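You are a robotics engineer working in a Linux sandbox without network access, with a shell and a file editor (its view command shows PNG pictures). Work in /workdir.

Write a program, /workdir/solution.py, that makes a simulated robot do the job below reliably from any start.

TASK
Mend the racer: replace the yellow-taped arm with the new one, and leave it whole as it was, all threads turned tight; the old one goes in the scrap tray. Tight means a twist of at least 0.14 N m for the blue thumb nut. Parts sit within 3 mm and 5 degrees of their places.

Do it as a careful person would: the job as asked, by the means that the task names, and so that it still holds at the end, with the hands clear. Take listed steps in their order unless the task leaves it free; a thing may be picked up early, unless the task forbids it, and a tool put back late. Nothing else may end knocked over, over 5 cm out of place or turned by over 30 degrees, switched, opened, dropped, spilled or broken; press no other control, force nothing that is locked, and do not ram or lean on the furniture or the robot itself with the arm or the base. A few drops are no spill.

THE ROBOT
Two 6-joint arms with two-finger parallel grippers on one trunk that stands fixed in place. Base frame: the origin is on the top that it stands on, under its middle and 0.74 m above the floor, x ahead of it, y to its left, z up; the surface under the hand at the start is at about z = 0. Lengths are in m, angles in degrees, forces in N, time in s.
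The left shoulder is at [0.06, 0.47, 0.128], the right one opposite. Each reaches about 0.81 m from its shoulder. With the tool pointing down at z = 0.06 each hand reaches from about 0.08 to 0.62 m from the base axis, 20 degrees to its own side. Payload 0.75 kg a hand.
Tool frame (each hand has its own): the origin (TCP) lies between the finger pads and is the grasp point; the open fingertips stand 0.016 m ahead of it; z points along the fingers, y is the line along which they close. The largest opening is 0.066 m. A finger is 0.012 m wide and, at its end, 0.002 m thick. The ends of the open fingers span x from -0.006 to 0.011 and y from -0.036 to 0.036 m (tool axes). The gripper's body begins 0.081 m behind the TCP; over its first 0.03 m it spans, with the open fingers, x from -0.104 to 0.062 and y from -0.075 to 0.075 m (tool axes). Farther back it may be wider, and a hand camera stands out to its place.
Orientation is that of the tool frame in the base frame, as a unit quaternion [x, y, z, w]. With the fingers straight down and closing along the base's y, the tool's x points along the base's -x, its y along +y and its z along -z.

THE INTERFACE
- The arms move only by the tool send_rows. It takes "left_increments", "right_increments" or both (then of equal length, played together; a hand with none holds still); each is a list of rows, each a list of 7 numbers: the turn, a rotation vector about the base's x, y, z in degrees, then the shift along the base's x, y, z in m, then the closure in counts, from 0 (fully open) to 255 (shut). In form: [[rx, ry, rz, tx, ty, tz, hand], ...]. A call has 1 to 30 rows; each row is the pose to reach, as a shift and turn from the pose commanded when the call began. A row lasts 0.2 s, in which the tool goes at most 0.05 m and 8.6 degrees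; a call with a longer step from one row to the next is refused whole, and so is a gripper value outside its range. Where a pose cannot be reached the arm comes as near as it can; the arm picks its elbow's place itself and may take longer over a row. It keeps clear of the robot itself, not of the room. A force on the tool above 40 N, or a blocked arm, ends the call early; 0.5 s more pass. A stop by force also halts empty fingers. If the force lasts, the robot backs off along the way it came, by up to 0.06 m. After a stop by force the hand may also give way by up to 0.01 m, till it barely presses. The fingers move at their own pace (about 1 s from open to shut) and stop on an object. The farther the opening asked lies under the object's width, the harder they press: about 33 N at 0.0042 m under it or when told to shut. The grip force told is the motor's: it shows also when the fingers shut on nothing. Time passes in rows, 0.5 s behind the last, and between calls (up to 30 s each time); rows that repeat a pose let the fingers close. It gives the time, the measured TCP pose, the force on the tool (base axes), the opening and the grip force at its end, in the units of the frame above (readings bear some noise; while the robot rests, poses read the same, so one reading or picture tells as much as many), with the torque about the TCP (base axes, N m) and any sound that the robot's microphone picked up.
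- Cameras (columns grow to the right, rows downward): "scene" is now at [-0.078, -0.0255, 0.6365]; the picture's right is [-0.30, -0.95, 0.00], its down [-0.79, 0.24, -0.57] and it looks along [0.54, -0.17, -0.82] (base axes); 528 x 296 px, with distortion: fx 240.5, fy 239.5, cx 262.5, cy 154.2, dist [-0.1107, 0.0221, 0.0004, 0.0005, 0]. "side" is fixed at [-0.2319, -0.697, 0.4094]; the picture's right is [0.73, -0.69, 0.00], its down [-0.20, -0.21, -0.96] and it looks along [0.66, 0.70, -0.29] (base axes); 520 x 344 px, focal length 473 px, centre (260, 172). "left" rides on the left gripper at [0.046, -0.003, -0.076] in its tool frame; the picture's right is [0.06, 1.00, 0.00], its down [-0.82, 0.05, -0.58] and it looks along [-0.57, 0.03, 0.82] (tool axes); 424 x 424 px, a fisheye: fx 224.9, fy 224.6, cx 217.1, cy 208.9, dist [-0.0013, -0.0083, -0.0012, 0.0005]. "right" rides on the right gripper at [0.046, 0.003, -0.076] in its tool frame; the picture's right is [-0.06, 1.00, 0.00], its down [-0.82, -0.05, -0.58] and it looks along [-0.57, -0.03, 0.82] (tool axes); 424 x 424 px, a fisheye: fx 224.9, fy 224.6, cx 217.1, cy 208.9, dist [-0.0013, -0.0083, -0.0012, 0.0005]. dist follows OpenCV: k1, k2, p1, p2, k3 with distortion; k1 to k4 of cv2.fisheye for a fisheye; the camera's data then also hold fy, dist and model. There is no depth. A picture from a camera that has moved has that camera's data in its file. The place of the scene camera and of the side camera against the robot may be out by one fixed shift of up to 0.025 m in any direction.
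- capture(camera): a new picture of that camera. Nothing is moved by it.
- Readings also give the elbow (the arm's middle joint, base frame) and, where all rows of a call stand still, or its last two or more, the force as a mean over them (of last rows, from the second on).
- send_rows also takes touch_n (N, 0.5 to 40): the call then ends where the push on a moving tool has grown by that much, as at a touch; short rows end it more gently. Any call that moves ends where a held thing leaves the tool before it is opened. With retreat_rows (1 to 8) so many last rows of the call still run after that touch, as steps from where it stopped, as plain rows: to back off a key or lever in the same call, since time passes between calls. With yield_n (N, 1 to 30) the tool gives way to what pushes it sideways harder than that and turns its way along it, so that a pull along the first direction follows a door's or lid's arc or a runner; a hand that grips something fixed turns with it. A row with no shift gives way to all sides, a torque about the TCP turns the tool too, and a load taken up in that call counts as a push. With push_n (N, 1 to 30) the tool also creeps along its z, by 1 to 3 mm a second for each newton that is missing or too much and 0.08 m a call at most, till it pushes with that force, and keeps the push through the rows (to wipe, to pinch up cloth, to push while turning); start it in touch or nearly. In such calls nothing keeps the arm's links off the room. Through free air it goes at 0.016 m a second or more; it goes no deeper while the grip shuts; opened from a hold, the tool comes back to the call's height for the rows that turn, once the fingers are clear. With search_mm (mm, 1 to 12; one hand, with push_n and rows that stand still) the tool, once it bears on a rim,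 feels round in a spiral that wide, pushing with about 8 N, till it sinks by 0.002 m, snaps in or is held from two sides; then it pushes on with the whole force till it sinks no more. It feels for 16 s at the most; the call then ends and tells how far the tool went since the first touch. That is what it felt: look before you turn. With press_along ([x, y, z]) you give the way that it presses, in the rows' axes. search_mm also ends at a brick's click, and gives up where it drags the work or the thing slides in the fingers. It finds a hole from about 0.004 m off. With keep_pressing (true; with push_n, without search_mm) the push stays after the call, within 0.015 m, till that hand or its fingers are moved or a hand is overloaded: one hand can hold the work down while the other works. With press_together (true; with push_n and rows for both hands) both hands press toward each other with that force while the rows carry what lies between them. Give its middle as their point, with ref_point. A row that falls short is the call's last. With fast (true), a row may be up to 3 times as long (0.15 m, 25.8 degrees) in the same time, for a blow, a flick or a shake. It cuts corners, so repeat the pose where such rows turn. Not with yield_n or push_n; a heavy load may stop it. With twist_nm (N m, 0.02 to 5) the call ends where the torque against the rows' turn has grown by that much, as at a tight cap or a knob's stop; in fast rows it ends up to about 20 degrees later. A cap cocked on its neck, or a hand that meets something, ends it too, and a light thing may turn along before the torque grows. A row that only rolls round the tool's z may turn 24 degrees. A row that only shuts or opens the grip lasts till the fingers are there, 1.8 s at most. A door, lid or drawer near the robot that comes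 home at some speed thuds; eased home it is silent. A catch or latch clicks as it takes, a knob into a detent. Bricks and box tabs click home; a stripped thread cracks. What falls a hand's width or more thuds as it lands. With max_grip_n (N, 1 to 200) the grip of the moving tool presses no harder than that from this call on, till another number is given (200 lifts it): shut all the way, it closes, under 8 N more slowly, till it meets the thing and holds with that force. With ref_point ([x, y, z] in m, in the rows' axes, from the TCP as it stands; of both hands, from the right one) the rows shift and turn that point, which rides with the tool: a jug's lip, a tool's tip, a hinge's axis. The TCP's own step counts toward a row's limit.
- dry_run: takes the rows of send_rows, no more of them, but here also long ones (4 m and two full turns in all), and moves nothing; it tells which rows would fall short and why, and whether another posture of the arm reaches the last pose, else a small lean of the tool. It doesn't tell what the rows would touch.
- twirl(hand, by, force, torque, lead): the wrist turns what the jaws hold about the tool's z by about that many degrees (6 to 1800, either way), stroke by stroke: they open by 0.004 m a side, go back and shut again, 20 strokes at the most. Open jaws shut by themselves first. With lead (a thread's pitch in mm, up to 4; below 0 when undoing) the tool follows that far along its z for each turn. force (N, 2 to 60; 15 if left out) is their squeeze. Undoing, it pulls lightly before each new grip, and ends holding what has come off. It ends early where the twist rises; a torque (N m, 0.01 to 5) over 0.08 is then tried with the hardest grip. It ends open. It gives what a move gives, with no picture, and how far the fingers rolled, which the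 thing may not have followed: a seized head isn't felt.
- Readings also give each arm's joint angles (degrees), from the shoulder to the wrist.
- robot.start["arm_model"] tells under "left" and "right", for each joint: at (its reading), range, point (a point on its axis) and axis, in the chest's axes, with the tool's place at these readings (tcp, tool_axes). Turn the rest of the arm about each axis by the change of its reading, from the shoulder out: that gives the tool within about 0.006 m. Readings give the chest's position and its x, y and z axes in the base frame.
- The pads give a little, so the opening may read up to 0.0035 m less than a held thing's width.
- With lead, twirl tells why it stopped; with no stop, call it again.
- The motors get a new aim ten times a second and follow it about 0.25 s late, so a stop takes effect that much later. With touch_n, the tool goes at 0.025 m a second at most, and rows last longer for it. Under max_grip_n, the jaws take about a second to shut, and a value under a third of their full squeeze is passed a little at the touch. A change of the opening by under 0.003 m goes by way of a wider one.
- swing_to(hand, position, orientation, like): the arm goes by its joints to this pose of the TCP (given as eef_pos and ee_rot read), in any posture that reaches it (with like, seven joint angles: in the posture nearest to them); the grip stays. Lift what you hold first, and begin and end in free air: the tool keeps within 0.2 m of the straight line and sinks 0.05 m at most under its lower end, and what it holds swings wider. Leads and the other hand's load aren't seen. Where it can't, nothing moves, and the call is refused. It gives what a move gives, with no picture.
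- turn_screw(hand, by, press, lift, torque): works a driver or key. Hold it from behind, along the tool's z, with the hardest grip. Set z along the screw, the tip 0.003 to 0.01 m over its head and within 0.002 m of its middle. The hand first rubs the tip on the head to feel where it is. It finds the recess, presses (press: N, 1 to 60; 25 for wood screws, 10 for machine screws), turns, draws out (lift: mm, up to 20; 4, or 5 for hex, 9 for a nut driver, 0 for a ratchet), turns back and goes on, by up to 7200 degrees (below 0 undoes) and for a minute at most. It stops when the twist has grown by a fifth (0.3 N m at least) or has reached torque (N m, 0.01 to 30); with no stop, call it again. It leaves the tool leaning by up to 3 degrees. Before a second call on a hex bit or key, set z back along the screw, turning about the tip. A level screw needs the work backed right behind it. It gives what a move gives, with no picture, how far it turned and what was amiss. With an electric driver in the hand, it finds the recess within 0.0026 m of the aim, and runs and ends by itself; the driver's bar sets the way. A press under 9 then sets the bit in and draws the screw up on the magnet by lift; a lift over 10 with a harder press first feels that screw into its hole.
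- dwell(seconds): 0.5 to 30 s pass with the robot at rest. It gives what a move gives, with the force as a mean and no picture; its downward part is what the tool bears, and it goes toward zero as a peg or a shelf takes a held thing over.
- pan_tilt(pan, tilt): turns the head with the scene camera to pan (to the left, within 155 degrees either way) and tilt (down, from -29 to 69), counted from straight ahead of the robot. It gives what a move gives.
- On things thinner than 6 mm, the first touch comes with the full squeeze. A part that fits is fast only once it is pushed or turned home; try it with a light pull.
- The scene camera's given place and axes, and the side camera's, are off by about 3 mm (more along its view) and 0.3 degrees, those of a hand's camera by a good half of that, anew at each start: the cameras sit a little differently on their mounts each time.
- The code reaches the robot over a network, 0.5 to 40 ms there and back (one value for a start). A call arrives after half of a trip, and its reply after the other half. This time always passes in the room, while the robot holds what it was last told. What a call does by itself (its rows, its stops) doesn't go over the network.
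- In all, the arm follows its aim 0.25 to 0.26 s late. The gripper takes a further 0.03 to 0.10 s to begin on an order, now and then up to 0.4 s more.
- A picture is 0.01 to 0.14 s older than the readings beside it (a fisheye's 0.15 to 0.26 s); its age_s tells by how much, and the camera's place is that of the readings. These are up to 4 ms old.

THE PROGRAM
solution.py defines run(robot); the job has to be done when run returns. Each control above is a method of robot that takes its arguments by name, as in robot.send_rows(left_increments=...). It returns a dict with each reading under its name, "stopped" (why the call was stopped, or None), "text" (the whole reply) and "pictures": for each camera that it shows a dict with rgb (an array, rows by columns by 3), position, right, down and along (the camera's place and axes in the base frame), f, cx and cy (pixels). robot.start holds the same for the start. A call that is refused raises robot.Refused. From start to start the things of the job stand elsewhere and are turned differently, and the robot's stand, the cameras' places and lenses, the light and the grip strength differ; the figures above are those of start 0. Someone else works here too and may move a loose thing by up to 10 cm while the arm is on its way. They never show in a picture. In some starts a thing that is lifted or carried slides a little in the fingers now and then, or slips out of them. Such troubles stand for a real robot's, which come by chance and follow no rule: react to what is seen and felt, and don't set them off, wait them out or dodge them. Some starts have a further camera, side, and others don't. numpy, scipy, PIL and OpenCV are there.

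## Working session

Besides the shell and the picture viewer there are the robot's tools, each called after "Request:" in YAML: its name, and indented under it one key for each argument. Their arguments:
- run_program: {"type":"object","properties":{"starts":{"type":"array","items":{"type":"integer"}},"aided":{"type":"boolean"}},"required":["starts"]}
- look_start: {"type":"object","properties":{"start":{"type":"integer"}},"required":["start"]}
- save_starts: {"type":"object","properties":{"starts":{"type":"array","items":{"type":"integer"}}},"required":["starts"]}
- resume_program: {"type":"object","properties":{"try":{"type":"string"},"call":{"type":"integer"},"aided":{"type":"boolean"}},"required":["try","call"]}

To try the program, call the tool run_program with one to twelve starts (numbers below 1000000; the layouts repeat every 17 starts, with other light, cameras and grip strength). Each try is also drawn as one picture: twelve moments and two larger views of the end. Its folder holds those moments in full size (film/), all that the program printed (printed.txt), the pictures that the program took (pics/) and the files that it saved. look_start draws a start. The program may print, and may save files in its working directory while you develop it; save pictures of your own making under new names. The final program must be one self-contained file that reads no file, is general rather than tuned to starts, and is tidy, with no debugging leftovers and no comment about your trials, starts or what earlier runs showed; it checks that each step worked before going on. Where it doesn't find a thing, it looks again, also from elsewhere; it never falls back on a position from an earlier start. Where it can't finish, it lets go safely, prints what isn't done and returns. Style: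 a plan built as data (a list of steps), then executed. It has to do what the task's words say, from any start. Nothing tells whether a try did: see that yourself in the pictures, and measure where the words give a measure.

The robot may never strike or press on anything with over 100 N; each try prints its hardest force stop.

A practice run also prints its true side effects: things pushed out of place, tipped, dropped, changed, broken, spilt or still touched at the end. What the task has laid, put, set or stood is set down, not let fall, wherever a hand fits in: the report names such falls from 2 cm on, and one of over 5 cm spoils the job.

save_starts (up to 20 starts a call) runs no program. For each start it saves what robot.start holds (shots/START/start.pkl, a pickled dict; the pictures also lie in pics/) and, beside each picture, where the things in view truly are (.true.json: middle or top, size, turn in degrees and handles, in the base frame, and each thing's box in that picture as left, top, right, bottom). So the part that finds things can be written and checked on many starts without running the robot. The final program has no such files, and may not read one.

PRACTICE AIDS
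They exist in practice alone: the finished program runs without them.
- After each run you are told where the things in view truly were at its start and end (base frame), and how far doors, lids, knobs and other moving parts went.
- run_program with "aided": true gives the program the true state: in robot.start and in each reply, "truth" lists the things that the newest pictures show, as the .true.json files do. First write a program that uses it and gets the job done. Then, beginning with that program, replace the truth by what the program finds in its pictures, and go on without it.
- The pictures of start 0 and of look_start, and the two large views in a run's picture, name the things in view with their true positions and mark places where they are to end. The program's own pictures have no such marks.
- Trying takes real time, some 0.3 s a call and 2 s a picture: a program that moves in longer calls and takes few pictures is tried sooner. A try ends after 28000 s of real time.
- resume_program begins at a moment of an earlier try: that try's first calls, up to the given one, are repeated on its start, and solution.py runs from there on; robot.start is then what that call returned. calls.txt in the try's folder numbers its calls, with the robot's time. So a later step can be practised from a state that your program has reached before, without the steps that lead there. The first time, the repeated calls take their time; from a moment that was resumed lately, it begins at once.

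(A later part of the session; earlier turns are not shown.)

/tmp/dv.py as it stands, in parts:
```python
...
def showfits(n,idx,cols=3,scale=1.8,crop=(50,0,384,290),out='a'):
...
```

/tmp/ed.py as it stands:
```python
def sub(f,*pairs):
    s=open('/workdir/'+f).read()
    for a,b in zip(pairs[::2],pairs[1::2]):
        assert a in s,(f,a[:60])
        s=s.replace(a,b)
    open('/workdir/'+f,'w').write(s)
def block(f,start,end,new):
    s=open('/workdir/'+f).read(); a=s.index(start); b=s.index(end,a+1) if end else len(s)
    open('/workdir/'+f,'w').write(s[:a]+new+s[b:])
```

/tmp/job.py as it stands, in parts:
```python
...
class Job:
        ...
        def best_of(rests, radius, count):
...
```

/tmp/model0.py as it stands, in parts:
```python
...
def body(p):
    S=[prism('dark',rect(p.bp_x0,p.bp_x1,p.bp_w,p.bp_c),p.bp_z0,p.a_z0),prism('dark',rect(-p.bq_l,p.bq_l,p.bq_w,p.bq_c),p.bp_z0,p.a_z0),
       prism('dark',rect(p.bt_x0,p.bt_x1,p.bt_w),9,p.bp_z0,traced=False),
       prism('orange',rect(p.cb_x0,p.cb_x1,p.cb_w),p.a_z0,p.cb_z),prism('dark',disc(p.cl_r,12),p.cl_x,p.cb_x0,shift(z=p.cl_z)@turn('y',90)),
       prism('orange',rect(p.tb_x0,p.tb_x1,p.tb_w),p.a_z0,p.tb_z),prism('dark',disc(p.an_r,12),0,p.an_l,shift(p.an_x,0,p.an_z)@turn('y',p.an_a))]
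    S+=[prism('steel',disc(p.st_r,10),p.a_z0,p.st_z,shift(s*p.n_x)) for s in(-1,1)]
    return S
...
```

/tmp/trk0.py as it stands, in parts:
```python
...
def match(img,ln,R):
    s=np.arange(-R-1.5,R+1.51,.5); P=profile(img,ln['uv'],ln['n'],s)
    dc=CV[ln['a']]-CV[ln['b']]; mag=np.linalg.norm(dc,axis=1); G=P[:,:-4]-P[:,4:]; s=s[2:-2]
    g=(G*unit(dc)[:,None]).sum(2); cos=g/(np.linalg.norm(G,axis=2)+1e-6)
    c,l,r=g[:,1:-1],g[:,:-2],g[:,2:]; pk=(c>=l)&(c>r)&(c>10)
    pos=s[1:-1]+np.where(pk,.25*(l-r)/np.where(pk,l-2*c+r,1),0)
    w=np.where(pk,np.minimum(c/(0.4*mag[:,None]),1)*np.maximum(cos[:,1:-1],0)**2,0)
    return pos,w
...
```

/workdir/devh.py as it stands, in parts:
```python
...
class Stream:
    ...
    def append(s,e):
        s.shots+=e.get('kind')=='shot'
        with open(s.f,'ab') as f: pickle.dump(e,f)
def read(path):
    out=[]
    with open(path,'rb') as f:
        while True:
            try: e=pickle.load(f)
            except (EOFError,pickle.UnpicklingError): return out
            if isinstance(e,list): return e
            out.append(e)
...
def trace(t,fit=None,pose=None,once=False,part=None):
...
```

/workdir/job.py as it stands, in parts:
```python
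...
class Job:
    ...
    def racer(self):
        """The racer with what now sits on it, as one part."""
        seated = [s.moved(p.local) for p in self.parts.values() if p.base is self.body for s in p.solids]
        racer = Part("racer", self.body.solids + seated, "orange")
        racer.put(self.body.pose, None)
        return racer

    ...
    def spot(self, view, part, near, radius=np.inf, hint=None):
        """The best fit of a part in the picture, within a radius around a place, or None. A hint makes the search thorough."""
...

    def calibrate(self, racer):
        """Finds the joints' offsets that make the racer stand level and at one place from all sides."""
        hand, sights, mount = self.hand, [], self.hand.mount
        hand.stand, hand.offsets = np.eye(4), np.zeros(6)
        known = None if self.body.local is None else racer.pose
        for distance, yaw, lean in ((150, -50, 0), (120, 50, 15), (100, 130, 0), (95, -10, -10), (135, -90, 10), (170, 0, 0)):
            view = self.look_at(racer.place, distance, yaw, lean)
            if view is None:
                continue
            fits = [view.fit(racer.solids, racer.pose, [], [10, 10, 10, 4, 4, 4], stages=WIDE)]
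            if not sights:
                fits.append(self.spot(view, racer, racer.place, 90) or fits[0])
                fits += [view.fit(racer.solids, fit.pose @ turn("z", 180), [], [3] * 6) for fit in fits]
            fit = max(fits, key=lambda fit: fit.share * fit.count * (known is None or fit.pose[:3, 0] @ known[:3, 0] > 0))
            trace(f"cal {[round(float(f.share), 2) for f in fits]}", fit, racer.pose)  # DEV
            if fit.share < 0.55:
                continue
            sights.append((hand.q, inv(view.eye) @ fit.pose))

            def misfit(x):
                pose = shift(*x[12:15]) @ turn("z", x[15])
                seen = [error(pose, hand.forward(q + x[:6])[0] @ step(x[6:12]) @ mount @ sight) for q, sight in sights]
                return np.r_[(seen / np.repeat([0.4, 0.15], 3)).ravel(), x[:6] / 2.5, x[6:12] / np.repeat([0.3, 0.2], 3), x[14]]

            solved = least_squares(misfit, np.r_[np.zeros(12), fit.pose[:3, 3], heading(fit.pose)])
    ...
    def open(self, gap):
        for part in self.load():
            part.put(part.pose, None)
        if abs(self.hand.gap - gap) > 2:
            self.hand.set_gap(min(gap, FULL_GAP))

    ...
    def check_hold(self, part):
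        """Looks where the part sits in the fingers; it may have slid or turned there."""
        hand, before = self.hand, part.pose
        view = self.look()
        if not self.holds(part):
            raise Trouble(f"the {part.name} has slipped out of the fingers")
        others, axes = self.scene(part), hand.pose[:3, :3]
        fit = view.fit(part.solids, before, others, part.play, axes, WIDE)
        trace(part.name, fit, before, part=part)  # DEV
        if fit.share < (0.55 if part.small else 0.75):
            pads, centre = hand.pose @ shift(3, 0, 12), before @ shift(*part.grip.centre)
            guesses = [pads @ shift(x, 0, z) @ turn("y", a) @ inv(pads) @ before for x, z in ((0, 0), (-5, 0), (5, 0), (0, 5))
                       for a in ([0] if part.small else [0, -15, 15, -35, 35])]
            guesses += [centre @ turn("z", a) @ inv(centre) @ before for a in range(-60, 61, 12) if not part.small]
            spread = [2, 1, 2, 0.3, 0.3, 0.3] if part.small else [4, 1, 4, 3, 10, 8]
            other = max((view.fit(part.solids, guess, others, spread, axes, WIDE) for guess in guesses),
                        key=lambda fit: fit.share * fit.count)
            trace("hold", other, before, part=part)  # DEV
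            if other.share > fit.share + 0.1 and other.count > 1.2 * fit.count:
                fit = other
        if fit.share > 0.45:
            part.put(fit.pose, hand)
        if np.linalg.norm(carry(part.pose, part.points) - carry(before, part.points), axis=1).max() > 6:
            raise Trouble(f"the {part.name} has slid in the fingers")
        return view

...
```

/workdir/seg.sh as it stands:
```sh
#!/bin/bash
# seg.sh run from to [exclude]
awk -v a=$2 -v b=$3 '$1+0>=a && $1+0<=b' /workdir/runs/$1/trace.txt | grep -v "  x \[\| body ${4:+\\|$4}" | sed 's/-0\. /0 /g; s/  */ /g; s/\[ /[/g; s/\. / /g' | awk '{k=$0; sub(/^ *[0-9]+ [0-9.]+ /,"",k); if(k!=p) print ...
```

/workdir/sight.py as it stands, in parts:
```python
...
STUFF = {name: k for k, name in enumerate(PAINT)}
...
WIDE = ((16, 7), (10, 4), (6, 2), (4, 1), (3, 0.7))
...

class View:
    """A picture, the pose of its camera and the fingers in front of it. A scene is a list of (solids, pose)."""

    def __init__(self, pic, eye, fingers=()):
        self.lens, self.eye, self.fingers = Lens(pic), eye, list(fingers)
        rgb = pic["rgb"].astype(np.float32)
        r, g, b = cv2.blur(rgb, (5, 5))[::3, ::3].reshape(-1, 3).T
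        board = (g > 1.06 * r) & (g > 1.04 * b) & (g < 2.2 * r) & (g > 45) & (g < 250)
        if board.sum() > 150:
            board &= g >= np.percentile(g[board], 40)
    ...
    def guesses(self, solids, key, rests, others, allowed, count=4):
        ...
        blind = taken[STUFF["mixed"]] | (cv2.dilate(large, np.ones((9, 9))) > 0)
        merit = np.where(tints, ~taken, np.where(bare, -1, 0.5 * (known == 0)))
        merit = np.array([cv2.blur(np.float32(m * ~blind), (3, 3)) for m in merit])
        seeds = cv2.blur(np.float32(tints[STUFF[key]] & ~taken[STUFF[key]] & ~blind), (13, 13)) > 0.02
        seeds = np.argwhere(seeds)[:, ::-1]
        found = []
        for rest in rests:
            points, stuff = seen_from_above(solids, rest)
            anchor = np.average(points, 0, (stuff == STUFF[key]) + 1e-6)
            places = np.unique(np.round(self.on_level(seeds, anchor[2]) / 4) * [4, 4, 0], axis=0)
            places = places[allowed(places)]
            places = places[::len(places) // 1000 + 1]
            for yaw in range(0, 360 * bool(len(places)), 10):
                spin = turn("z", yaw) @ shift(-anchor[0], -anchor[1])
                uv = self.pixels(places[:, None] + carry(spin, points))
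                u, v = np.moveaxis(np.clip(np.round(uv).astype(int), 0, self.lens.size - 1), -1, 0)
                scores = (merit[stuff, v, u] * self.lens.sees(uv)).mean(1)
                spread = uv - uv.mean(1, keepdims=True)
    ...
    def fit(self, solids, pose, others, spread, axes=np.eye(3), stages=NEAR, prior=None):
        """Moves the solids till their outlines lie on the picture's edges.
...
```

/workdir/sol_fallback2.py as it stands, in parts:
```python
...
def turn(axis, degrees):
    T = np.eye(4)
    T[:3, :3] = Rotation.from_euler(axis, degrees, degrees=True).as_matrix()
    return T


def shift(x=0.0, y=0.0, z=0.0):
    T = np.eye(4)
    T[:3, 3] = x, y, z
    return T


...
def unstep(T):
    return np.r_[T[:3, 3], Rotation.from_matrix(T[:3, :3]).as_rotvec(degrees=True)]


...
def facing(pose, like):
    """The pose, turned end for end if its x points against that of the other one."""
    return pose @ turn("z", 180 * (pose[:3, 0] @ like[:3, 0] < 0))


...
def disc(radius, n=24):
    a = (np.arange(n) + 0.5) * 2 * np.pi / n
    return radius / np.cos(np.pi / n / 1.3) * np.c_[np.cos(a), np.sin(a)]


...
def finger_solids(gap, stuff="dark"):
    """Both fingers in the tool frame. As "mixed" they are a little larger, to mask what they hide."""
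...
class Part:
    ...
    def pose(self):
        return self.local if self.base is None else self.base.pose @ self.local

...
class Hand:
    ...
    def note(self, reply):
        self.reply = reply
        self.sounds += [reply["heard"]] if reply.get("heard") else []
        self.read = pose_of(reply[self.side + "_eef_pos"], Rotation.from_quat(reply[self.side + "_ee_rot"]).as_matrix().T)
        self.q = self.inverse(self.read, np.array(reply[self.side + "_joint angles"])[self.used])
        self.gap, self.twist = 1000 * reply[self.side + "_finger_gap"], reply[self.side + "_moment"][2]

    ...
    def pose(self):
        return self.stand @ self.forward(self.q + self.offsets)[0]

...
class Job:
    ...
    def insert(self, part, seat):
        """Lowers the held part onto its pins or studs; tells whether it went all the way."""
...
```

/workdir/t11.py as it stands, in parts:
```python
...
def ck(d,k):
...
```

View /workdir/v/a.png

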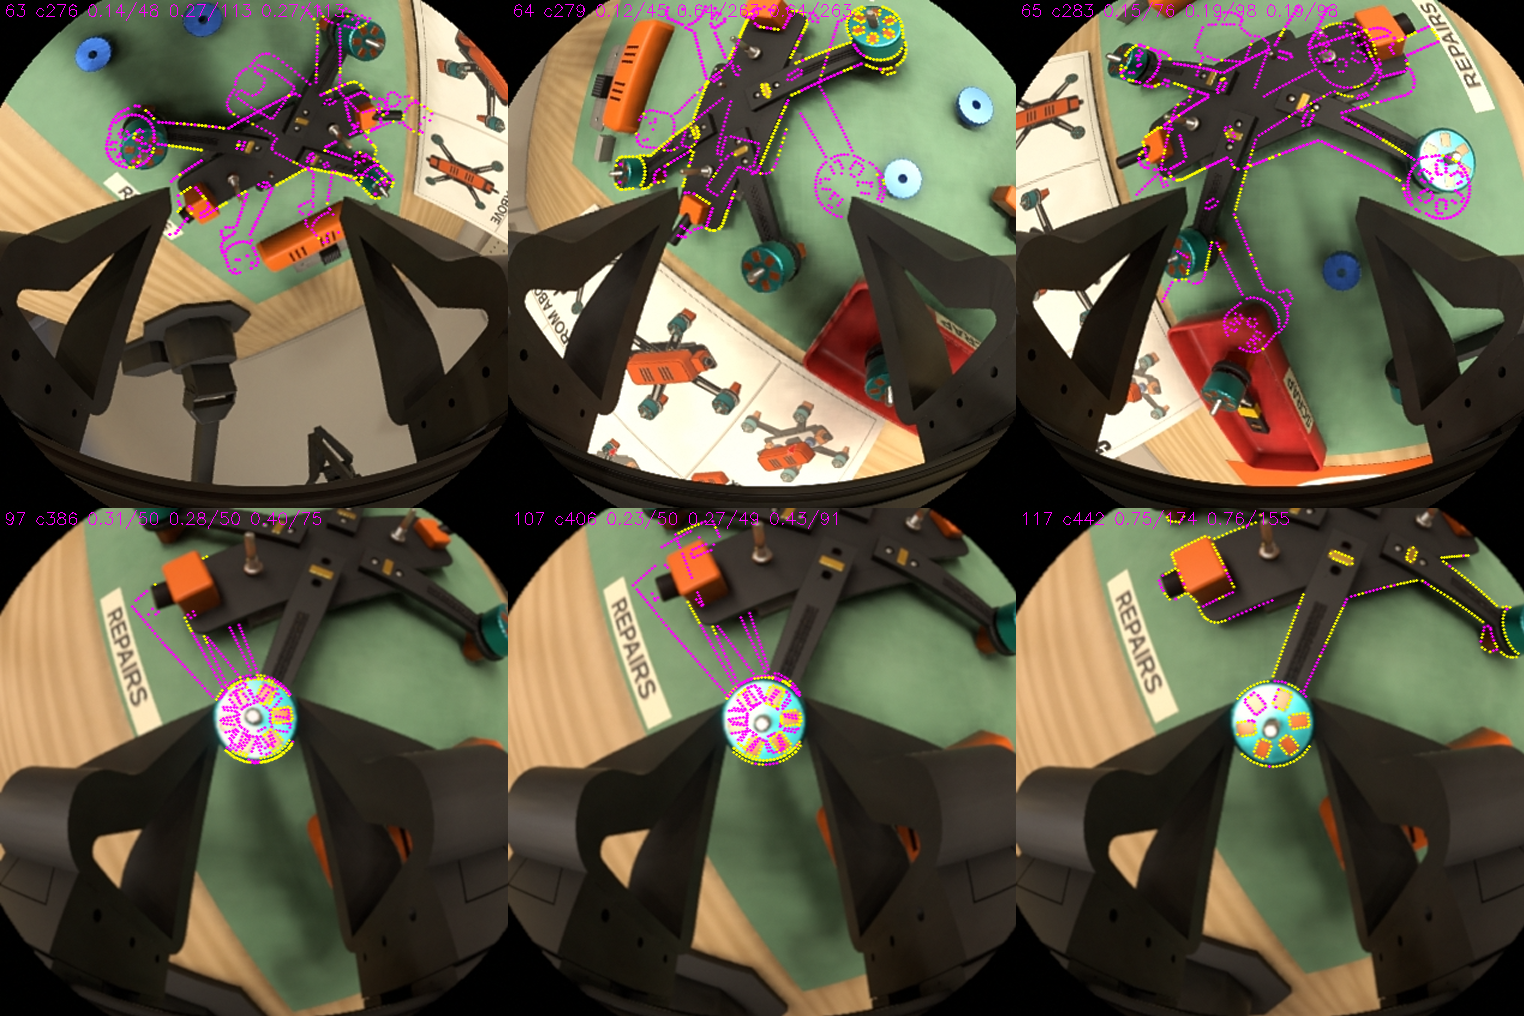

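```bash
cd /workdir && cat t36.py t11.py ed.py | head -90; sed -n 1,200p devh.py
```

```text
from t11 import *
from devh import read
import mont,sys
d=sys.argv[1]; j=ck(d,int(sys.argv[2])); calls=list(map(int,sys.argv[3:]))
ims=[np.ascontiguousarray(e['pic']['rgb'][...,::-1]) for e in read(f'runs/{d}/log.pkl') if e['kind']=='shot' and e['n'] in calls]
b=cv2.resize(np.uint8(j.bare)[::-1,::-1]*255,None,fx=1.89,fy=1.89,interpolation=0); im=np.zeros((424,424,3),np.uint8); im[:b.shape[0],:b.shape[1]]=b[:424,:424,None]
for x in (200,300,400): cv2.line(im,(0,int((520-x)/5*1.89)),(423,int((520-x)/5*1.89)),(0,0,255))
mont.mont(ims+[im],'v/a.png',3,1)
import sys,time,pickle,glob; from job import *
import devh
np.set_printoptions(precision=1,suppress=True,linewidth=180)
class R: start={'time_s':2}
def ck(d,k):
    f=sorted(glob.glob(f'/workdir/runs/{d}/ck_*.pkl'),key=lambda f:float(f.split('ck_')[1].split('_')[0]))[k]
    import parts; parts.Grips=type('Grips',(),{})
    job=pickle.loads(pickle.load(open(f,'rb'))[0])
    for n,p in make_parts().items():
        q=job.parts[n]
        for a,v in p.__dict__.items():
            if a not in ('base','local','sure','seat') or a not in q.__dict__: setattr(q,a,v)
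    return job
def tray_goals(j,part):
    tray = j.parts["tray"].pose
    floor = shift(*tray[:2, 3], 4) @ turn("z", heading(tray))
    return [floor @ shift(x) @ turn("z", yaw) @ shift(-carry(rest, part.centre)[0]) @ rest
                 for rest in part.rests[:2] for x in (0, -16, 16) for yaw in (0, 180, -12, 168, 12, 192)]
if __name__=='__main__':
    for d in ('015_start0','015_start14'):
        j=ck(d,4); p=j.parts['old arm']; t=time.time()
        h,g,goal=j.route(p,p.pose,tray_goals(j,p),False)
        for T in (p.pose@g,goal@g): print(h.side,unstep(T@DOWN),h.posture(T),h.effort(T),time.time()-t)
def sub(f,*pairs):
    s=open('/workdir/'+f).read()
    for a,b in zip(pairs[::2],pairs[1::2]):
        assert a in s,(f,a[:60])
        s=s.replace(a,b)
    open('/workdir/'+f,'w').write(s)
def block(f,start,end,new):
    s=open('/workdir/'+f).read(); a=s.index(start); b=s.index(end,a+1) if end else len(s)
    open('/workdir/'+f,'w').write(s[:a]+new+s[b:])
"""development harness: logs calls, pictures and fits"""
import pickle,time,cv2,numpy as np,os,traceback
import sight
np.set_printoptions(precision=2,suppress=True,linewidth=180)
class Stream:
    def __init__(s,f): s.f=f; s.shots=0
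    def append(s,e):
        s.shots+=e.get('kind')=='shot'
        with open(s.f,'ab') as f: pickle.dump(e,f)
def read(path):
    out=[]
    with open(path,'rb') as f:
        while True:
            try: e=pickle.load(f)
            except (EOFError,pickle.UnpicklingError): return out
            if isinstance(e,list): return e
            out.append(e)
LOG=Stream('log.pkl'); FITS=Stream('fits.pkl')
class Proxy:
    def __init__(s,robot): s._r=robot; s.start=robot.start; s.Refused=robot.Refused; s.n=0; s.n0=0; CUR[0]=s; s.truth=None; s.shots=0
    def __getattr__(s,name):
        f=getattr(s._r,name)
        def g(**k):
            o=slip(s,f,k) if name=='send_rows' else f(**k); s.n+=1
            e=dict(kind=name,k=k,n=s.n+s.n0,o={a:b for a,b in o.items() if a!='pictures'})
            if name=='capture':
                e.update(kind='shot',cam=k['camera'],tag=f'c{s.n+s.n0}',pic=dict(o['pictures'][k['camera']]),truth=o.get('truth'),o=s.__dict__.get('last',s.start)); s.truth=o.get('truth')
                e['o']={a:b for a,b in e['o'].items() if a!='pictures'}; s.shots+=1
            elif 'time_s' in o: s.last=o
            if name!='capture' and (o.get('stopped') or extra(o)): trace(f'! {name} {extra(o)}')
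            LOG.append(e); return o
        return g
SLIPS=[None]; STEP=[0]
def slip(s,f,k):
    """opens the fingers in mid-carry for the entries 'step:share' of the first line of inject.txt"""
    if SLIPS[0] is None:
        import fcntl
        SLIPS[0]={}
        if os.path.exists('/workdir/inject.txt'):
            with open('/workdir/inject.txt','r+') as h:
                fcntl.flock(h,fcntl.LOCK_EX); L=h.read().split('\n'); h.seek(0); h.truncate(); h.write('\n'.join(L[1:]))
            SLIPS[0]={int(w.split(':')[0]):float(w.split(':')[1]) for w in L[0].split()}; trace(f'inject {SLIPS[0]}')
    if SLIPS[0].get(-1,99)<=STEP[0]: raise SystemError('cut')
    key=[a for a in k if a.endswith('increments')][0]; rows=[list(r) for r in k[key]]; job=JOB[0]
    if STEP[0] in SLIPS[0] and job and job.load() and np.hypot(*rows[-1][3:5])>0.05 and rows[-1][6]==255:
        share=SLIPS[0].pop(STEP[0]); d=[np.hypot(*r[3:5]) for r in rows]; n=int(np.searchsorted(d,share*d[-1])); n=min(max(n,1),len(rows)-2)
        for r in rows[n:]: r[6]=max(0,255*(1-(job.hand.gap+7)/66))
        f(**{**k,key:rows[:n+2]}); s.n+=1
        o=dict(f(**{key:[[0,0,0,0,0,0,255]]})); o['stopped']='INJECTED: the held thing left the tool'; return o
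    return f(**k)
def extra(o):
    return [l[:200] for l in o['text'].split('\n') if not l.startswith(('time_s','left_','right_','chest','head pan','stops so far')) and 'joints allow' not in l]
def patch(View):
    f0=View.fit; i0=View.__init__
    def init(self,*a,**k):
        i0(self,*a,**k); self.idx=LOG.shots-1
    def fit(self,solids,*a,**k):
        self.last=None; r=f0(self,solids,*a,**k)
        if self.last is not None and (k.get('stages') is None or k['stages'][-1][1]<1.1): FITS.append(dict(idx=self.idx,uv=self.last['uv'].astype(np.float32),sc=self.last['sc'].astype(np.float32),share=r.share,count=r.count,pose=r.pose,eye=self.eye,n=len(solids)))
        return r
    View.fit=fit; View.__init__=init
def save():
    trace(f'cpu {time.process_time():.0f}')

TRACE=[]; STATE={}; CUR=[None]
def trace(t,fit=None,pose=None,once=False,part=None):
    if once and TRACE and TRACE[-1].endswith(t): return
    from geo import unstep,Rotation
    r=CUR[0]; n=f"{r.n+r.n0:4d} {r.__dict__.get('last',r.start)['time_s']:6.1f} " if r else ''
    if fit is not None:
        d=Rotation.from_matrix(fit.pose[:3,:3]@pose[:3,:3].T).as_rotvec(degrees=True)
        t+=f" {fit.share:.2f}/{fit.count:.0f} at {unstep(fit.pose).round(1)} by {(fit.pose[:3,3]-pose[:3,3]).round(1)} {d.round(1)}".replace('  ',' ').replace('  ',' ')
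    if part is not None and fit is not None and part.name!='racer': t=f"{t.split(' at ')[0]} by {t.split(' by ')[1]} err {err(part,fit.pose)}"
    TRACE.append(n+t)
    with open('trace.txt','a') as f: f.write(n+t+'\n')
def key(o): return f"{o['time_s']:.1f}_"+'_'.join(f'{v:.3f}' for v in list(o['right_eef_pos'])+list(o['left_eef_pos']))
def checkpoint(job,name,k=None):
    r=CUR[0]; o=r.dwell(seconds=0.5)
    for h in job.hands: h.robot=None
    s=pickle.dumps(job)
    for h in job.hands: h.robot=r
    trace(f'=== {name}'); STEP[0]=k
    pickle.dump((s,r.n+r.n0,k),open(f'ck_{key(o)}.pkl','wb'))
def restore(robot):
    import glob
    if robot.start['time_s']<1: return None,0
    vec=lambda k:np.array(list(map(float,k.split('_'))))*[.002,1,1,1,1,1,1]
    f=min(sorted(glob.glob('/workdir/runs/*/ck_*.pkl'))[::-1],key=lambda f:abs(vec(os.path.basename(f)[3:-4])-vec(key(robot.start))).max())
    trace(f'restored {f} for {key(robot.start)}')
    s,robot.n0,k=pickle.load(open(f,'rb')); job=pickle.loads(s)
    for h in job.hands: h.robot=robot
    import parts
    for n,p in parts.make_parts().items():
        q=job.parts[n]
        for a,v in p.__dict__.items():
            if a not in ('base','local','sure','seat') or a not in q.__dict__: setattr(q,a,v)
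    return job,k

def guard(f):
    def run(robot):
        robot=Proxy(robot)
        try: f(robot)
        except Exception as e:
            trace(traceback.format_exc()); print('EXC',repr(e)[:200])
        finally: save()
    return run

def true(part,name):
    t=[x for x in CUR[0].truth or [] if name in x['name'] and 'centre' in x]
    return min(t,key=lambda x:np.linalg.norm(np.array(x['centre'])*1000-part.place)) if t else None
FRAME=[None]; JOB=[None]
def err(part,pose):
    """estimate minus truth, in the frame of the racer"""
    from geo import carry,tilt,heading,turn,shift
    job=JOB[0]; T=CUR[0].truth
    if not T or job is None or job.body.local is None: return ''
    A=[np.array(t['centre'])*1000 for t in T if t['name'].endswith('arm') and 'centre' in t]
    P=[(p.place,min(A,key=lambda a:np.linalg.norm(a-p.place))) for p in job.arms() if A]
    P=np.array([x for x in P if np.linalg.norm(x[0]-x[1])<40])
    if len(P)>=3:
        a,b=P[:,0]-P[:,0].mean(0),P[:,1]-P[:,1].mean(0)
        ang=np.degrees(np.arctan2((a[:,0]*b[:,1]-a[:,1]*b[:,0]).sum(),(a[:,:2]*b[:,:2]).sum()))
        FRAME[0]=shift(*P[:,1].mean(0)[:2])@turn('z',ang)@shift(*-P[:,0].mean(0)[:2])
    if FRAME[0] is None: return ''
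    W=FRAME[0]@pose; c=carry(W,part.centre); nm=part.name.split()[-1] if 'arm' not in part.name else 'arm'
    C=[t for t in T if t['name'].endswith(nm) and 'centre' in t]
    if not C: return '?'
    t=min(C,key=lambda t:np.linalg.norm(np.array(t['centre'])*1000-c))
    dy=0 if part.small else (heading(W)-t['yaw']+90)%180-90
    return f"{(c-np.array(t['centre'])*1000).round(1)} y{dy:.0f} t{tilt(W):.0f}/{t.get('tilt')}"
def yaw(nut):
    t=true(nut,'nut'); return t and t['yaw']
def snapshot(job,part,way):
    if way is None and CUR[0] is not None:
        r=CUR[0]
        for h in job.hands: h.robot=None
        s=pickle.dumps(job)
        for h in job.hands: h.robot=r
        pickle.dump((s,r.n+r.n0,part.name),open(f'snap_{r.n+r.n0}.pkl','wb'))
```

```bash
cd /workdir && python3 - <<'EOF'
from ed import *
sub('sight.py',"""            anchor = np.average(points, 0, (stuff == STUFF[key]) + 1e-6)
""","""            keyed = points[stuff == STUFF[key]] if np.any(stuff == STUFF[key]) else points
            anchor = keyed[np.linalg.norm(keyed - keyed.mean(0), axis=1).argmin()]
""")
EOF
cat > t40.py <<'EOF'
from t11 import *
from devh import read
import glob
d='041_start3017'
fs=sorted(glob.glob(f'runs/{d}/ck_*.pkl'),key=lambda f:float(f.split('ck_')[1].split('_')[0]))
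j=ck(d,7); h=j.hands[1]; j.hand=h
devh.trace=lambda *a,**k:None
import job as J; J.trace=lambda *a,**k:None
for e in read(f'runs/{d}/log.pkl'):
    if e['kind']=='shot' and e['cam']=='left' and 270<e['n']<316:
        h.note(e['o']); v=View(e['pic'],h.pose@h.mount,[(finger_solids(h.gap,'mixed'),h.pose)])
        r=j.racer(); t=time.time(); f=j.spot(v,r,r.place,90); t1=time.time()
        fits=[v.fit(r.solids,shift(x,y)@r.pose,[],[10,10,10,4,4,4],stages=WIDE) for x in (-18,0,18) for y in (-18,0,18)]
        g=max(fits,key=lambda f:f.weight)
        print(e['n'],f and (round(f.share,2),int(f.count),unstep(f.pose).round(0)),round(t1-t,1),'|',round(g.share,2),int(g.count),unstep(g.pose).round(0),sum(x.share>.7 for x in fits),round(time.time()-t1,1))
EOF
python3 t40.py
```

```text
276 (np.float64(0.86), 400, array([ 333., -189.,    6.,   -2.,   -3.,    2.])) 1.0 | 0.86 398 [ 333. -189.    6.   -2.   -3.    2.] 2 1.4
279 (np.float64(0.85), 424, array([ 334., -185.,   -4.,    0.,   -3.,    3.])) 1.2 | 0.85 424 [ 334. -185.   -4.    0.   -3.    3.] 1 1.4
283 (np.float64(0.83), 488, array([ 331., -188.,    5.,   -1.,   -3.,    1.])) 1.1 | 0.83 489 [ 331. -188.    5.   -1.   -3.    1.] 1 1.6
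287 None 1.6 | 0.88 505 [ 331. -189.    4.   -1.   -2.    2.] 1 1.5
290 (np.float64(0.9), 430, array([ 332., -191.,    9.,   -2.,   -3.,    1.])) 1.0 | 0.9 430 [ 332. -191.    9.   -2.   -3.    1.] 2 1.2
292 (np.float64(0.87), 345, array([ 335., -190.,    6.,   -1.,   -2.,    2.])) 0.8 | 0.87 347 [ 335. -190.    6.   -1.   -2.    2.] 2 1.1
294 (np.float64(0.87), 396, array([ 333., -189.,    7.,   -2.,   -3.,    2.])) 0.9 | 0.87 399 [ 333. -189.    7.   -2.   -3.    2.] 2 1.2
297 (np.float64(0.86), 422, array([ 335., -185.,   -5.,    0.,   -3.,    3.])) 1.0 | 0.85 423 [ 335. -185.   -5.    0.   -3.    3.] 1 1.4
301 (np.float64(0.83), 491, array([ 331., -188.,    5.,   -1.,   -3.,    2.])) 1.1 | 0.83 492 [ 331. -188.    5.   -1.   -3.    2.] 1 1.6
305 (np.float64(0.87), 501, array([ 331., -189.,    4.,   -1.,   -2.,    2.])) 1.5 | 0.87 499 [ 331. -189.    4.   -1.   -2.    2.] 1 1.6
308 (np.float64(0.87), 401, array([ 332., -191.,    9.,   -2.,   -3.,    1.])) 0.9 | 0.87 400 [ 332. -191.    9.   -2.   -3.    1.] 2 1.2
310 (np.float64(0.87), 343, array([ 335., -190.,    6.,   -1.,   -2.,    2.])) 0.9 | 0.87 350 [ 335. -190.    6.   -1.   -2.    2.] 2 1.1
312 (np.float64(0.86), 394, array([ 334., -189.,    6.,   -1.,   -3.,    2.])) 1.0 | 0.86 395 [ 334. -189.    6.   -1.   -3.    2.] 2 1.2
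315 (np.float64(0.88), 446, array([ 334., -185.,   -5.,    0.,   -3.,    3.])) 1.1 | 0.88 447 [ 334. -185.   -5.    0.   -3.    3.] 2 1.3
```

```bash
cd /workdir && python3 - <<'EOF'
from ed import *
block('job.py',"            fits = [view.fit(racer.solids, racer.pose, [], [10, 10, 10, 4, 4, 4], stages=WIDE)]","            if fit.share < 0.55:\n                continue",
'''            fit = self.sight(view, racer, thorough=not sights)
            if known is None and not sights:
                fit = best_of([fit, view.fit(racer.solids, fit.pose @ turn("z", 180), [], [3] * 6)])
            trace("cal", fit, racer.pose)  # DEV
''')
sub('job.py','''    def calibrate(self, racer):
''','''    def sight(self, view, racer, thorough):
        """Fits the racer in a picture whose camera may be some degrees off."""
        def fit_from(pose):
            return view.fit(racer.solids, pose, [], [10, 10, 10, 4, 4, 4], stages=WIDE)

        fits = [fit_from(racer.pose)]
        if thorough or fits[0].share < 0.7:
            fits += [fit_from(shift(*way) @ racer.pose) for way in disc(20, 8)]
            if spotted := self.spot(view, racer, racer.place, 90):
                fits.append(fit_from(facing(spotted.pose, racer.pose)))
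        return best_of(fits)

    def calibrate(self, racer):
''')
sub('sight.py','''class View:
''','''def best_of(fits):
    return max(fits, key=lambda fit: fit.share * fit.count)


class View:
''')
sub('job.py','''            other = max((view.fit(part.solids, guess, others, spread, axes, WIDE) for guess in guesses),
                        key=lambda fit: fit.share * fit.count)
''','''            other = best_of(view.fit(part.solids, guess, others, spread, axes, WIDE) for guess in guesses)
''')
EOF
grep -n "def calibrate" -A42 job.py | head -60
cat > t41.py <<'EOF'
# replays the first looks (racer, tray, new arm) of recorded runs with the present spot
from t11 import *
from devh import read
import glob,re,job as J
J.trace=lambda *a,**k:None
for d in sorted(glob.glob('runs/041_*')+glob.glob('runs/039_*')):
    T=open(d+'/trace.txt').read().split('\n'); L={e['n']:e for e in read(d+'/log.pkl') if e['kind']=='shot'}
    cks=[int(l.split()[0]) for l in T if '===' in l]; out=[]
    for l in T:
        m=re.match(r'\s*(\d+) +[\d.]+ spot (tray|new arm|front nut|rear nut|plate|canopy) (\d+)(?: ([\d.]+)/(\d+))?',l)
        if not m: continue
        n=int(m[1]); k=sum(c<n for c in cks)-1; j=ck(d[5:],k); e=L[n]; h=[h for h in j.hands if h.side==e['cam']][0]
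        if not h.calibrated: continue
        h.note(e['o']); v=View(e['pic'],h.pose@h.mount,[(finger_solids(h.gap,'mixed'),h.pose)])
        p=j.parts[m[2]]; f=j.spot(v,p,j.body.place)
        out.append(f"{m[2][:3]} {m[4]}/{m[5]}>{f and f'{f.share:.2f}/{f.count:.0f}'}")
    print(d[5:],'; '.join(out),flush=True)
EOF
timeout 500 python3 t41.py
```

```text
273:    def calibrate(self, racer):
274-        """Finds the joints' offsets that make the racer stand level and at one place from all sides."""
275-        hand, sights, mount = self.hand, [], self.hand.mount
276-        hand.stand, hand.offsets = np.eye(4), np.zeros(6)
277-        known = None if self.body.local is None else racer.pose
278-        for distance, yaw, lean in ((150, -50, 0), (120, 50, 15), (100, 130, 0), (95, -10, -10), (135, -90, 10), (170, 0, 0)):
279-            view = self.look_at(racer.place, distance, yaw, lean)
280-            if view is None:
281-                continue
282-            fit = self.sight(view, racer, thorough=not sights)
283-            if known is None and not sights:
284-                fit = best_of([fit, view.fit(racer.solids, fit.pose @ turn("z", 180), [], [3] * 6)])
285-            trace("cal", fit, racer.pose)  # DEV
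286-            if fit.share < 0.55:
287-                continue
288-            sights.append((hand.q, inv(view.eye) @ fit.pose))
289-
290-            def misfit(x):
291-                pose = shift(*x[12:15]) @ turn("z", x[15])
292-                seen = [error(pose, hand.forward(q + x[:6])[0] @ step(x[6:12]) @ mount @ sight) for q, sight in sights]
293-                return np.r_[(seen / np.repeat([0.4, 0.15], 3)).ravel(), x[:6] / 2.5, x[6:12] / np.repeat([0.3, 0.2], 3), x[14]]
294-
295-            solved = least_squares(misfit, np.r_[np.zeros(12), fit.pose[:3, 3], heading(fit.pose)])
296-            x = solved.x
297-            trace(f"  x {x} cost {solved.cost:.1f}")  # DEV
298-            hand.offsets, hand.mount = x[:6], step(x[6:12]) @ mount
299-            racer.local = shift(*x[12:15]) @ turn("z", x[15])
300-            if len(sights) == 5:
301-                break
302-        if len(sights) < 3:
303-            raise Trouble("the racer is not seen well enough")
304-        hand.stand = shift(z=-racer.pose[2, 3]) if known is None else known @ inv(racer.pose)
305-        racer.local, hand.calibrated = hand.stand @ racer.pose, True
306-
307-    def use(self, hand):
308-        """Lets this hand work and sends the other one aside."""
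309-        if hand is not self.hand:
310-            self.go_home()
311-            self.hand = hand
312-        if not hand.calibrated:
313-            self.calibrate(self.racer())
314-
315-    def go_home(self):
039_start2005 tra 0.86/91>0.85/91; tra 0.73/118>0.74/119; tra 0.76/120>0.76/119; new 0.98/95>0.97/93; new 0.96/150>0.95/143
039_start2006 tra 0.87/95>0.87/94; tra 0.97/156>0.97/156; new 0.98/93>0.99/94; new 0.88/129>0.88/127
039_start2008 tra 0.83/85>0.83/85; tra 0.76/124>0.77/126; tra 0.84/137>0.84/137; new 0.87/80>0.90/82; new 0.77/129>0.77/129; new 0.79/132>None; new 0.59/50>0.64/50; new None/None>None; new 0.74/108>None; new 0.89/129>0.88/126
039_start2010 tra 0.93/110>0.92/108; tra 0.83/134>0.83/134; new 0.99/96>0.98/93; new 0.91/154>0.90/152; fro 0.81/25>0.83/21; fro 0.99/41>0.70/34
039_start2016 tra 0.76/80>0.76/82; tra 0.77/126>0.76/125; tra 0.98/155>0.97/154; new 0.98/67>0.98/66; new 0.90/135>0.87/129; fro 0.88/22>0.94/22; fro 0.88/34>0.82/33; fro 0.95/21>0.94/20; fro 0.72/25>0.81/32; fro 0.87/15>0.87/18; fro 0.70/35>0.64/32; fro 0.90/20>0.84/20; fro 0.75/29>0.68/27; fro None/None>None; fro 0.92/18>0.85/18; fro 0.71/34>0.66/26; fro 0.83/23>0.89/24; fro 0.79/32>0.72/37; fro 0.89/21>0.90/21; fro 0.85/27>0.73/29; fro 0.90/19>1.00/12; fro 0.79/32>0.68/33; fro 0.84/21>0.96/21; fro 0.74/29>0.70/31; fro 0.83/20>0.84/20; fro 0.69/28>0.72/28; fro 0.99/11>1.00/12; fro 0.69/27>0.68/33; rea 1.00/24>0.85/21; rea 0.98/48>0.89/41
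039_start2018 tra 0.85/106>0.85/107; tra 0.96/156>0.96/157; new 0.95/88>0.96/89; new 0.98/150>0.97/154
039_start2020 tra 0.88/95>0.88/95; tra 0.82/129>0.82/129; new 0.95/95>0.96/96; new 0.94/147>0.94/143
039_start2030 tra 0.87/90>0.87/92; tra 0.81/124>0.79/122; new 0.75/28>0.78/29; new 0.89/127>0.89/127; rea 0.91/21>0.90/20; rea 0.99/40>0.98/38
041_start3006 tra 0.88/94>0.87/94; tra 0.81/128>0.81/129; new 0.95/90>0.95/85; new 0.95/151>0.95/146
041_start3008 tra 0.88/94>0.88/94; tra 0.80/126>0.80/126; tra 0.83/128>0.82/129; new 0.97/88>0.98/92; new 0.96/154>0.94/146
041_start3010 tra 0.88/108>0.88/110; tra 0.96/158>0.97/159; new 0.97/97>0.97/95; new 0.95/159>0.95/157
041_start3011 tra 0.83/87>0.83/87; tra 0.79/130>0.79/131; tra 0.93/148>0.94/149; new 0.94/90>0.94/94; new 0.88/151>0.88/148
041_start3013 tra 0.87/101>0.87/101; tra 0.81/128>0.81/128; new 0.99/95>0.99/96; new 0.90/152>0.90/148; fro 0.98/29>0.82/24; fro 1.00/42>0.59/24; fro 0.85/25>0.83/24; fro 0.97/43>0.74/36; fro 0.87/26>0.81/24; fro 0.93/23>0.82/21; fro 0.99/40>0.99/40
041_start3017 tra 0.90/98>0.88/97; tra 0.95/158>0.95/158; new 0.89/39>0.89/41; new 0.90/114>0.91/114
```

```bash
cd /workdir && grep -n "spot front\|gauge\|===" runs/041_start3013/trace.txt | cut -c1-150 | sed -n 1,40p
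```

```text
15:  19   36.7 === find the racer and its taped arm
21:  27   56.5 === find the scrap tray
27:  34   76.9 === find the new arm
40:  54  111.7 === take off the canopy
91: 123  235.7 === take off the front nut
142: 204  383.9 === take off the rear nut
165: 240  455.2 === take off the clamp plate
178: 261  494.3 === lay the taped arm in the scrap tray
221: 297  557.6 === put in the new arm
222: 298  558.6 === see that arm 1 sits on its pins
223: 299  559.7 === see that arm 2 sits on its pins
224: 300  560.7 === see that arm 3 sits on its pins
282: 344  634.3 === put on the clamp plate
285: 351  651.0 spot front nut 19 0.98/29 by [0. 0. 0.] [0. 0. 0.] err [-1.3  5.8  5.2] y0 t2/0
287: 354  659.8 spot front nut 7 1.00/42 by [0. 0. 0.] [0. 0. 0.] err [-2.1  5.2  3.6] y0 t1/0
290: 359  676.8 spot front nut 4 0.85/25 by [0. 0. 0.] [0. 0. 0.] err [-1.2  0.8  6.9] y0 t176/0
292: 362  684.5 spot front nut 14 0.97/43 by [0. 0. 0.] [0. 0. 0.] err [-2.1  4.5  3.5] y0 t0/0
295: 370  709.9 spot front nut 4 0.87/26 by [0. 0. 0.] [0. 0. 0.] err [ 1.9 -2.8  0.7] y0 t179/0
297: 373  721.2 spot front nut 4 0.93/23 by [0. 0. 0.] [0. 0. 0.] err [-1.4  1.  -3.9] y0 t3/0
299: 375  725.8 spot front nut 18 0.99/40 by [0. 0. 0.] [0. 0. 0.] err [ 2.2  1.6 -3.6] y0 t0/0
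302: 383  747.0 gauge 0.2 [ 6.61 12.55] [ 1.4  1.5 -0.3] y0 t0/0
339: 415  799.8 === set the front nut on its stud
373: 462  894.9 === run the front nut on loosely
376: 471  915.4 gauge 0.0 [ 6.5  11.97] [-1.  -0.3 -0.3] y0 t0/0
417: 508  977.0 === set the rear nut on its stud
451: 565 1090.1 === run the rear nut on loosely
464: 570 1097.7 === see that the clamp plate lies flat
483: 587 1127.1 === set new arm straight
502: 607 1167.4 === set arm 1 straight
503: 608 1168.4 === set arm 2 straight
522: 627 1207.3 === set arm 3 straight
538: 649 1246.0 === run the rear nut down
549: 666 1275.2 === run the front nut down
572: 726 1348.7 === turn the front nut tight
583: 755 1388.5 === turn the rear nut tight
596: 760 1397.1 === see that the clamp plate still sits right
636: 790 1446.6 === put on the canopy
637: 793 1455.0 === take the hand away
```

```bash
cd /workdir && W=150 ./seg.sh 041_start3013 344 384; python3 -c "
import dv
dv.showfits('041_start3013',['347','349','356','357','364','366','378','380'],4,0.9,(0,0,424,424))"; python3 - <<'EOF'
import sys; sys.path.insert(0,'/workdir')
from devh import read
for e in read('/workdir/runs/041_start3013/log.pkl'):
    if e['kind']=='shot' and 344<e['n']<385: print(e['n'],e['cam'],[ (t['centre']) for t in e['truth'] if 'nut' in t['name']])
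EOF
```

```text
 344 634.3 === put on the clamp plate
 351 651.0 spot front nut 19 0.98/29 by [0 0 0.] [0 0 0.] err [-1.3 5.8 5.2] y0 t2/0
 354 659.8 spot front nut 7 1.00/42 by [0 0 0.] [0 0 0.] err [-2.1 5.2 3.6] y0 t1/0
 359 676.8 spot front nut 4 0.85/25 by [0 0 0.] [0 0 0.] err [-1.2 0.8 6.9] y0 t176/0
 362 684.5 spot front nut 14 0.97/43 by [0 0 0.] [0 0 0.] err [-2.1 4.5 3.5] y0 t0/0
 370 709.9 spot front nut 4 0.87/26 by [0 0 0.] [0 0 0.] err [1.9 -2.8 0.7] y0 t179/0
 373 721.2 spot front nut 4 0.93/23 by [0 0 0.] [0 0 0.] err [-1.4 1 -3.9] y0 t3/0
 375 725.8 spot front nut 18 0.99/40 by [0 0 0.] [0 0 0.] err [2.2 1.6 -3.6] y0 t0/0
 383 747.0 gauge 0.2 [6.61 12.55] [1.4 1.5 -0.3] y0 t0/0
 383 747.0 take front nut right False 22.2 [342 -260 30 0 0 -30.] [283 -27 61 0 0 16.] t0
348 left [[0.342, -0.259, 0.016], [0.282, -0.258, 0.016]]
351 left [[0.342, -0.259, 0.016], [0.282, -0.258, 0.016]]
354 left [[0.342, -0.259, 0.016], [0.282, -0.258, 0.016]]
356 left [[0.342, -0.259, 0.016], [0.282, -0.258, 0.016]]
359 left [[0.342, -0.259, 0.016], [0.282, -0.258, 0.016]]
362 left [[0.342, -0.259, 0.016], [0.282, -0.258, 0.016]]
366 left [[0.342, -0.259, 0.016], [0.282, -0.258, 0.016]]
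370 left [[0.342, -0.259, 0.016], [0.282, -0.258, 0.016]]
373 right [[0.342, -0.259, 0.016], [0.282, -0.258, 0.016]]
375 right [[0.342, -0.259, 0.016], [0.282, -0.258, 0.016]]
379 right [[0.342, -0.259, 0.016], [0.282, -0.258, 0.016]]
383 right [[0.342, -0.259, 0.016], [0.282, -0.258, 0.016]]
```

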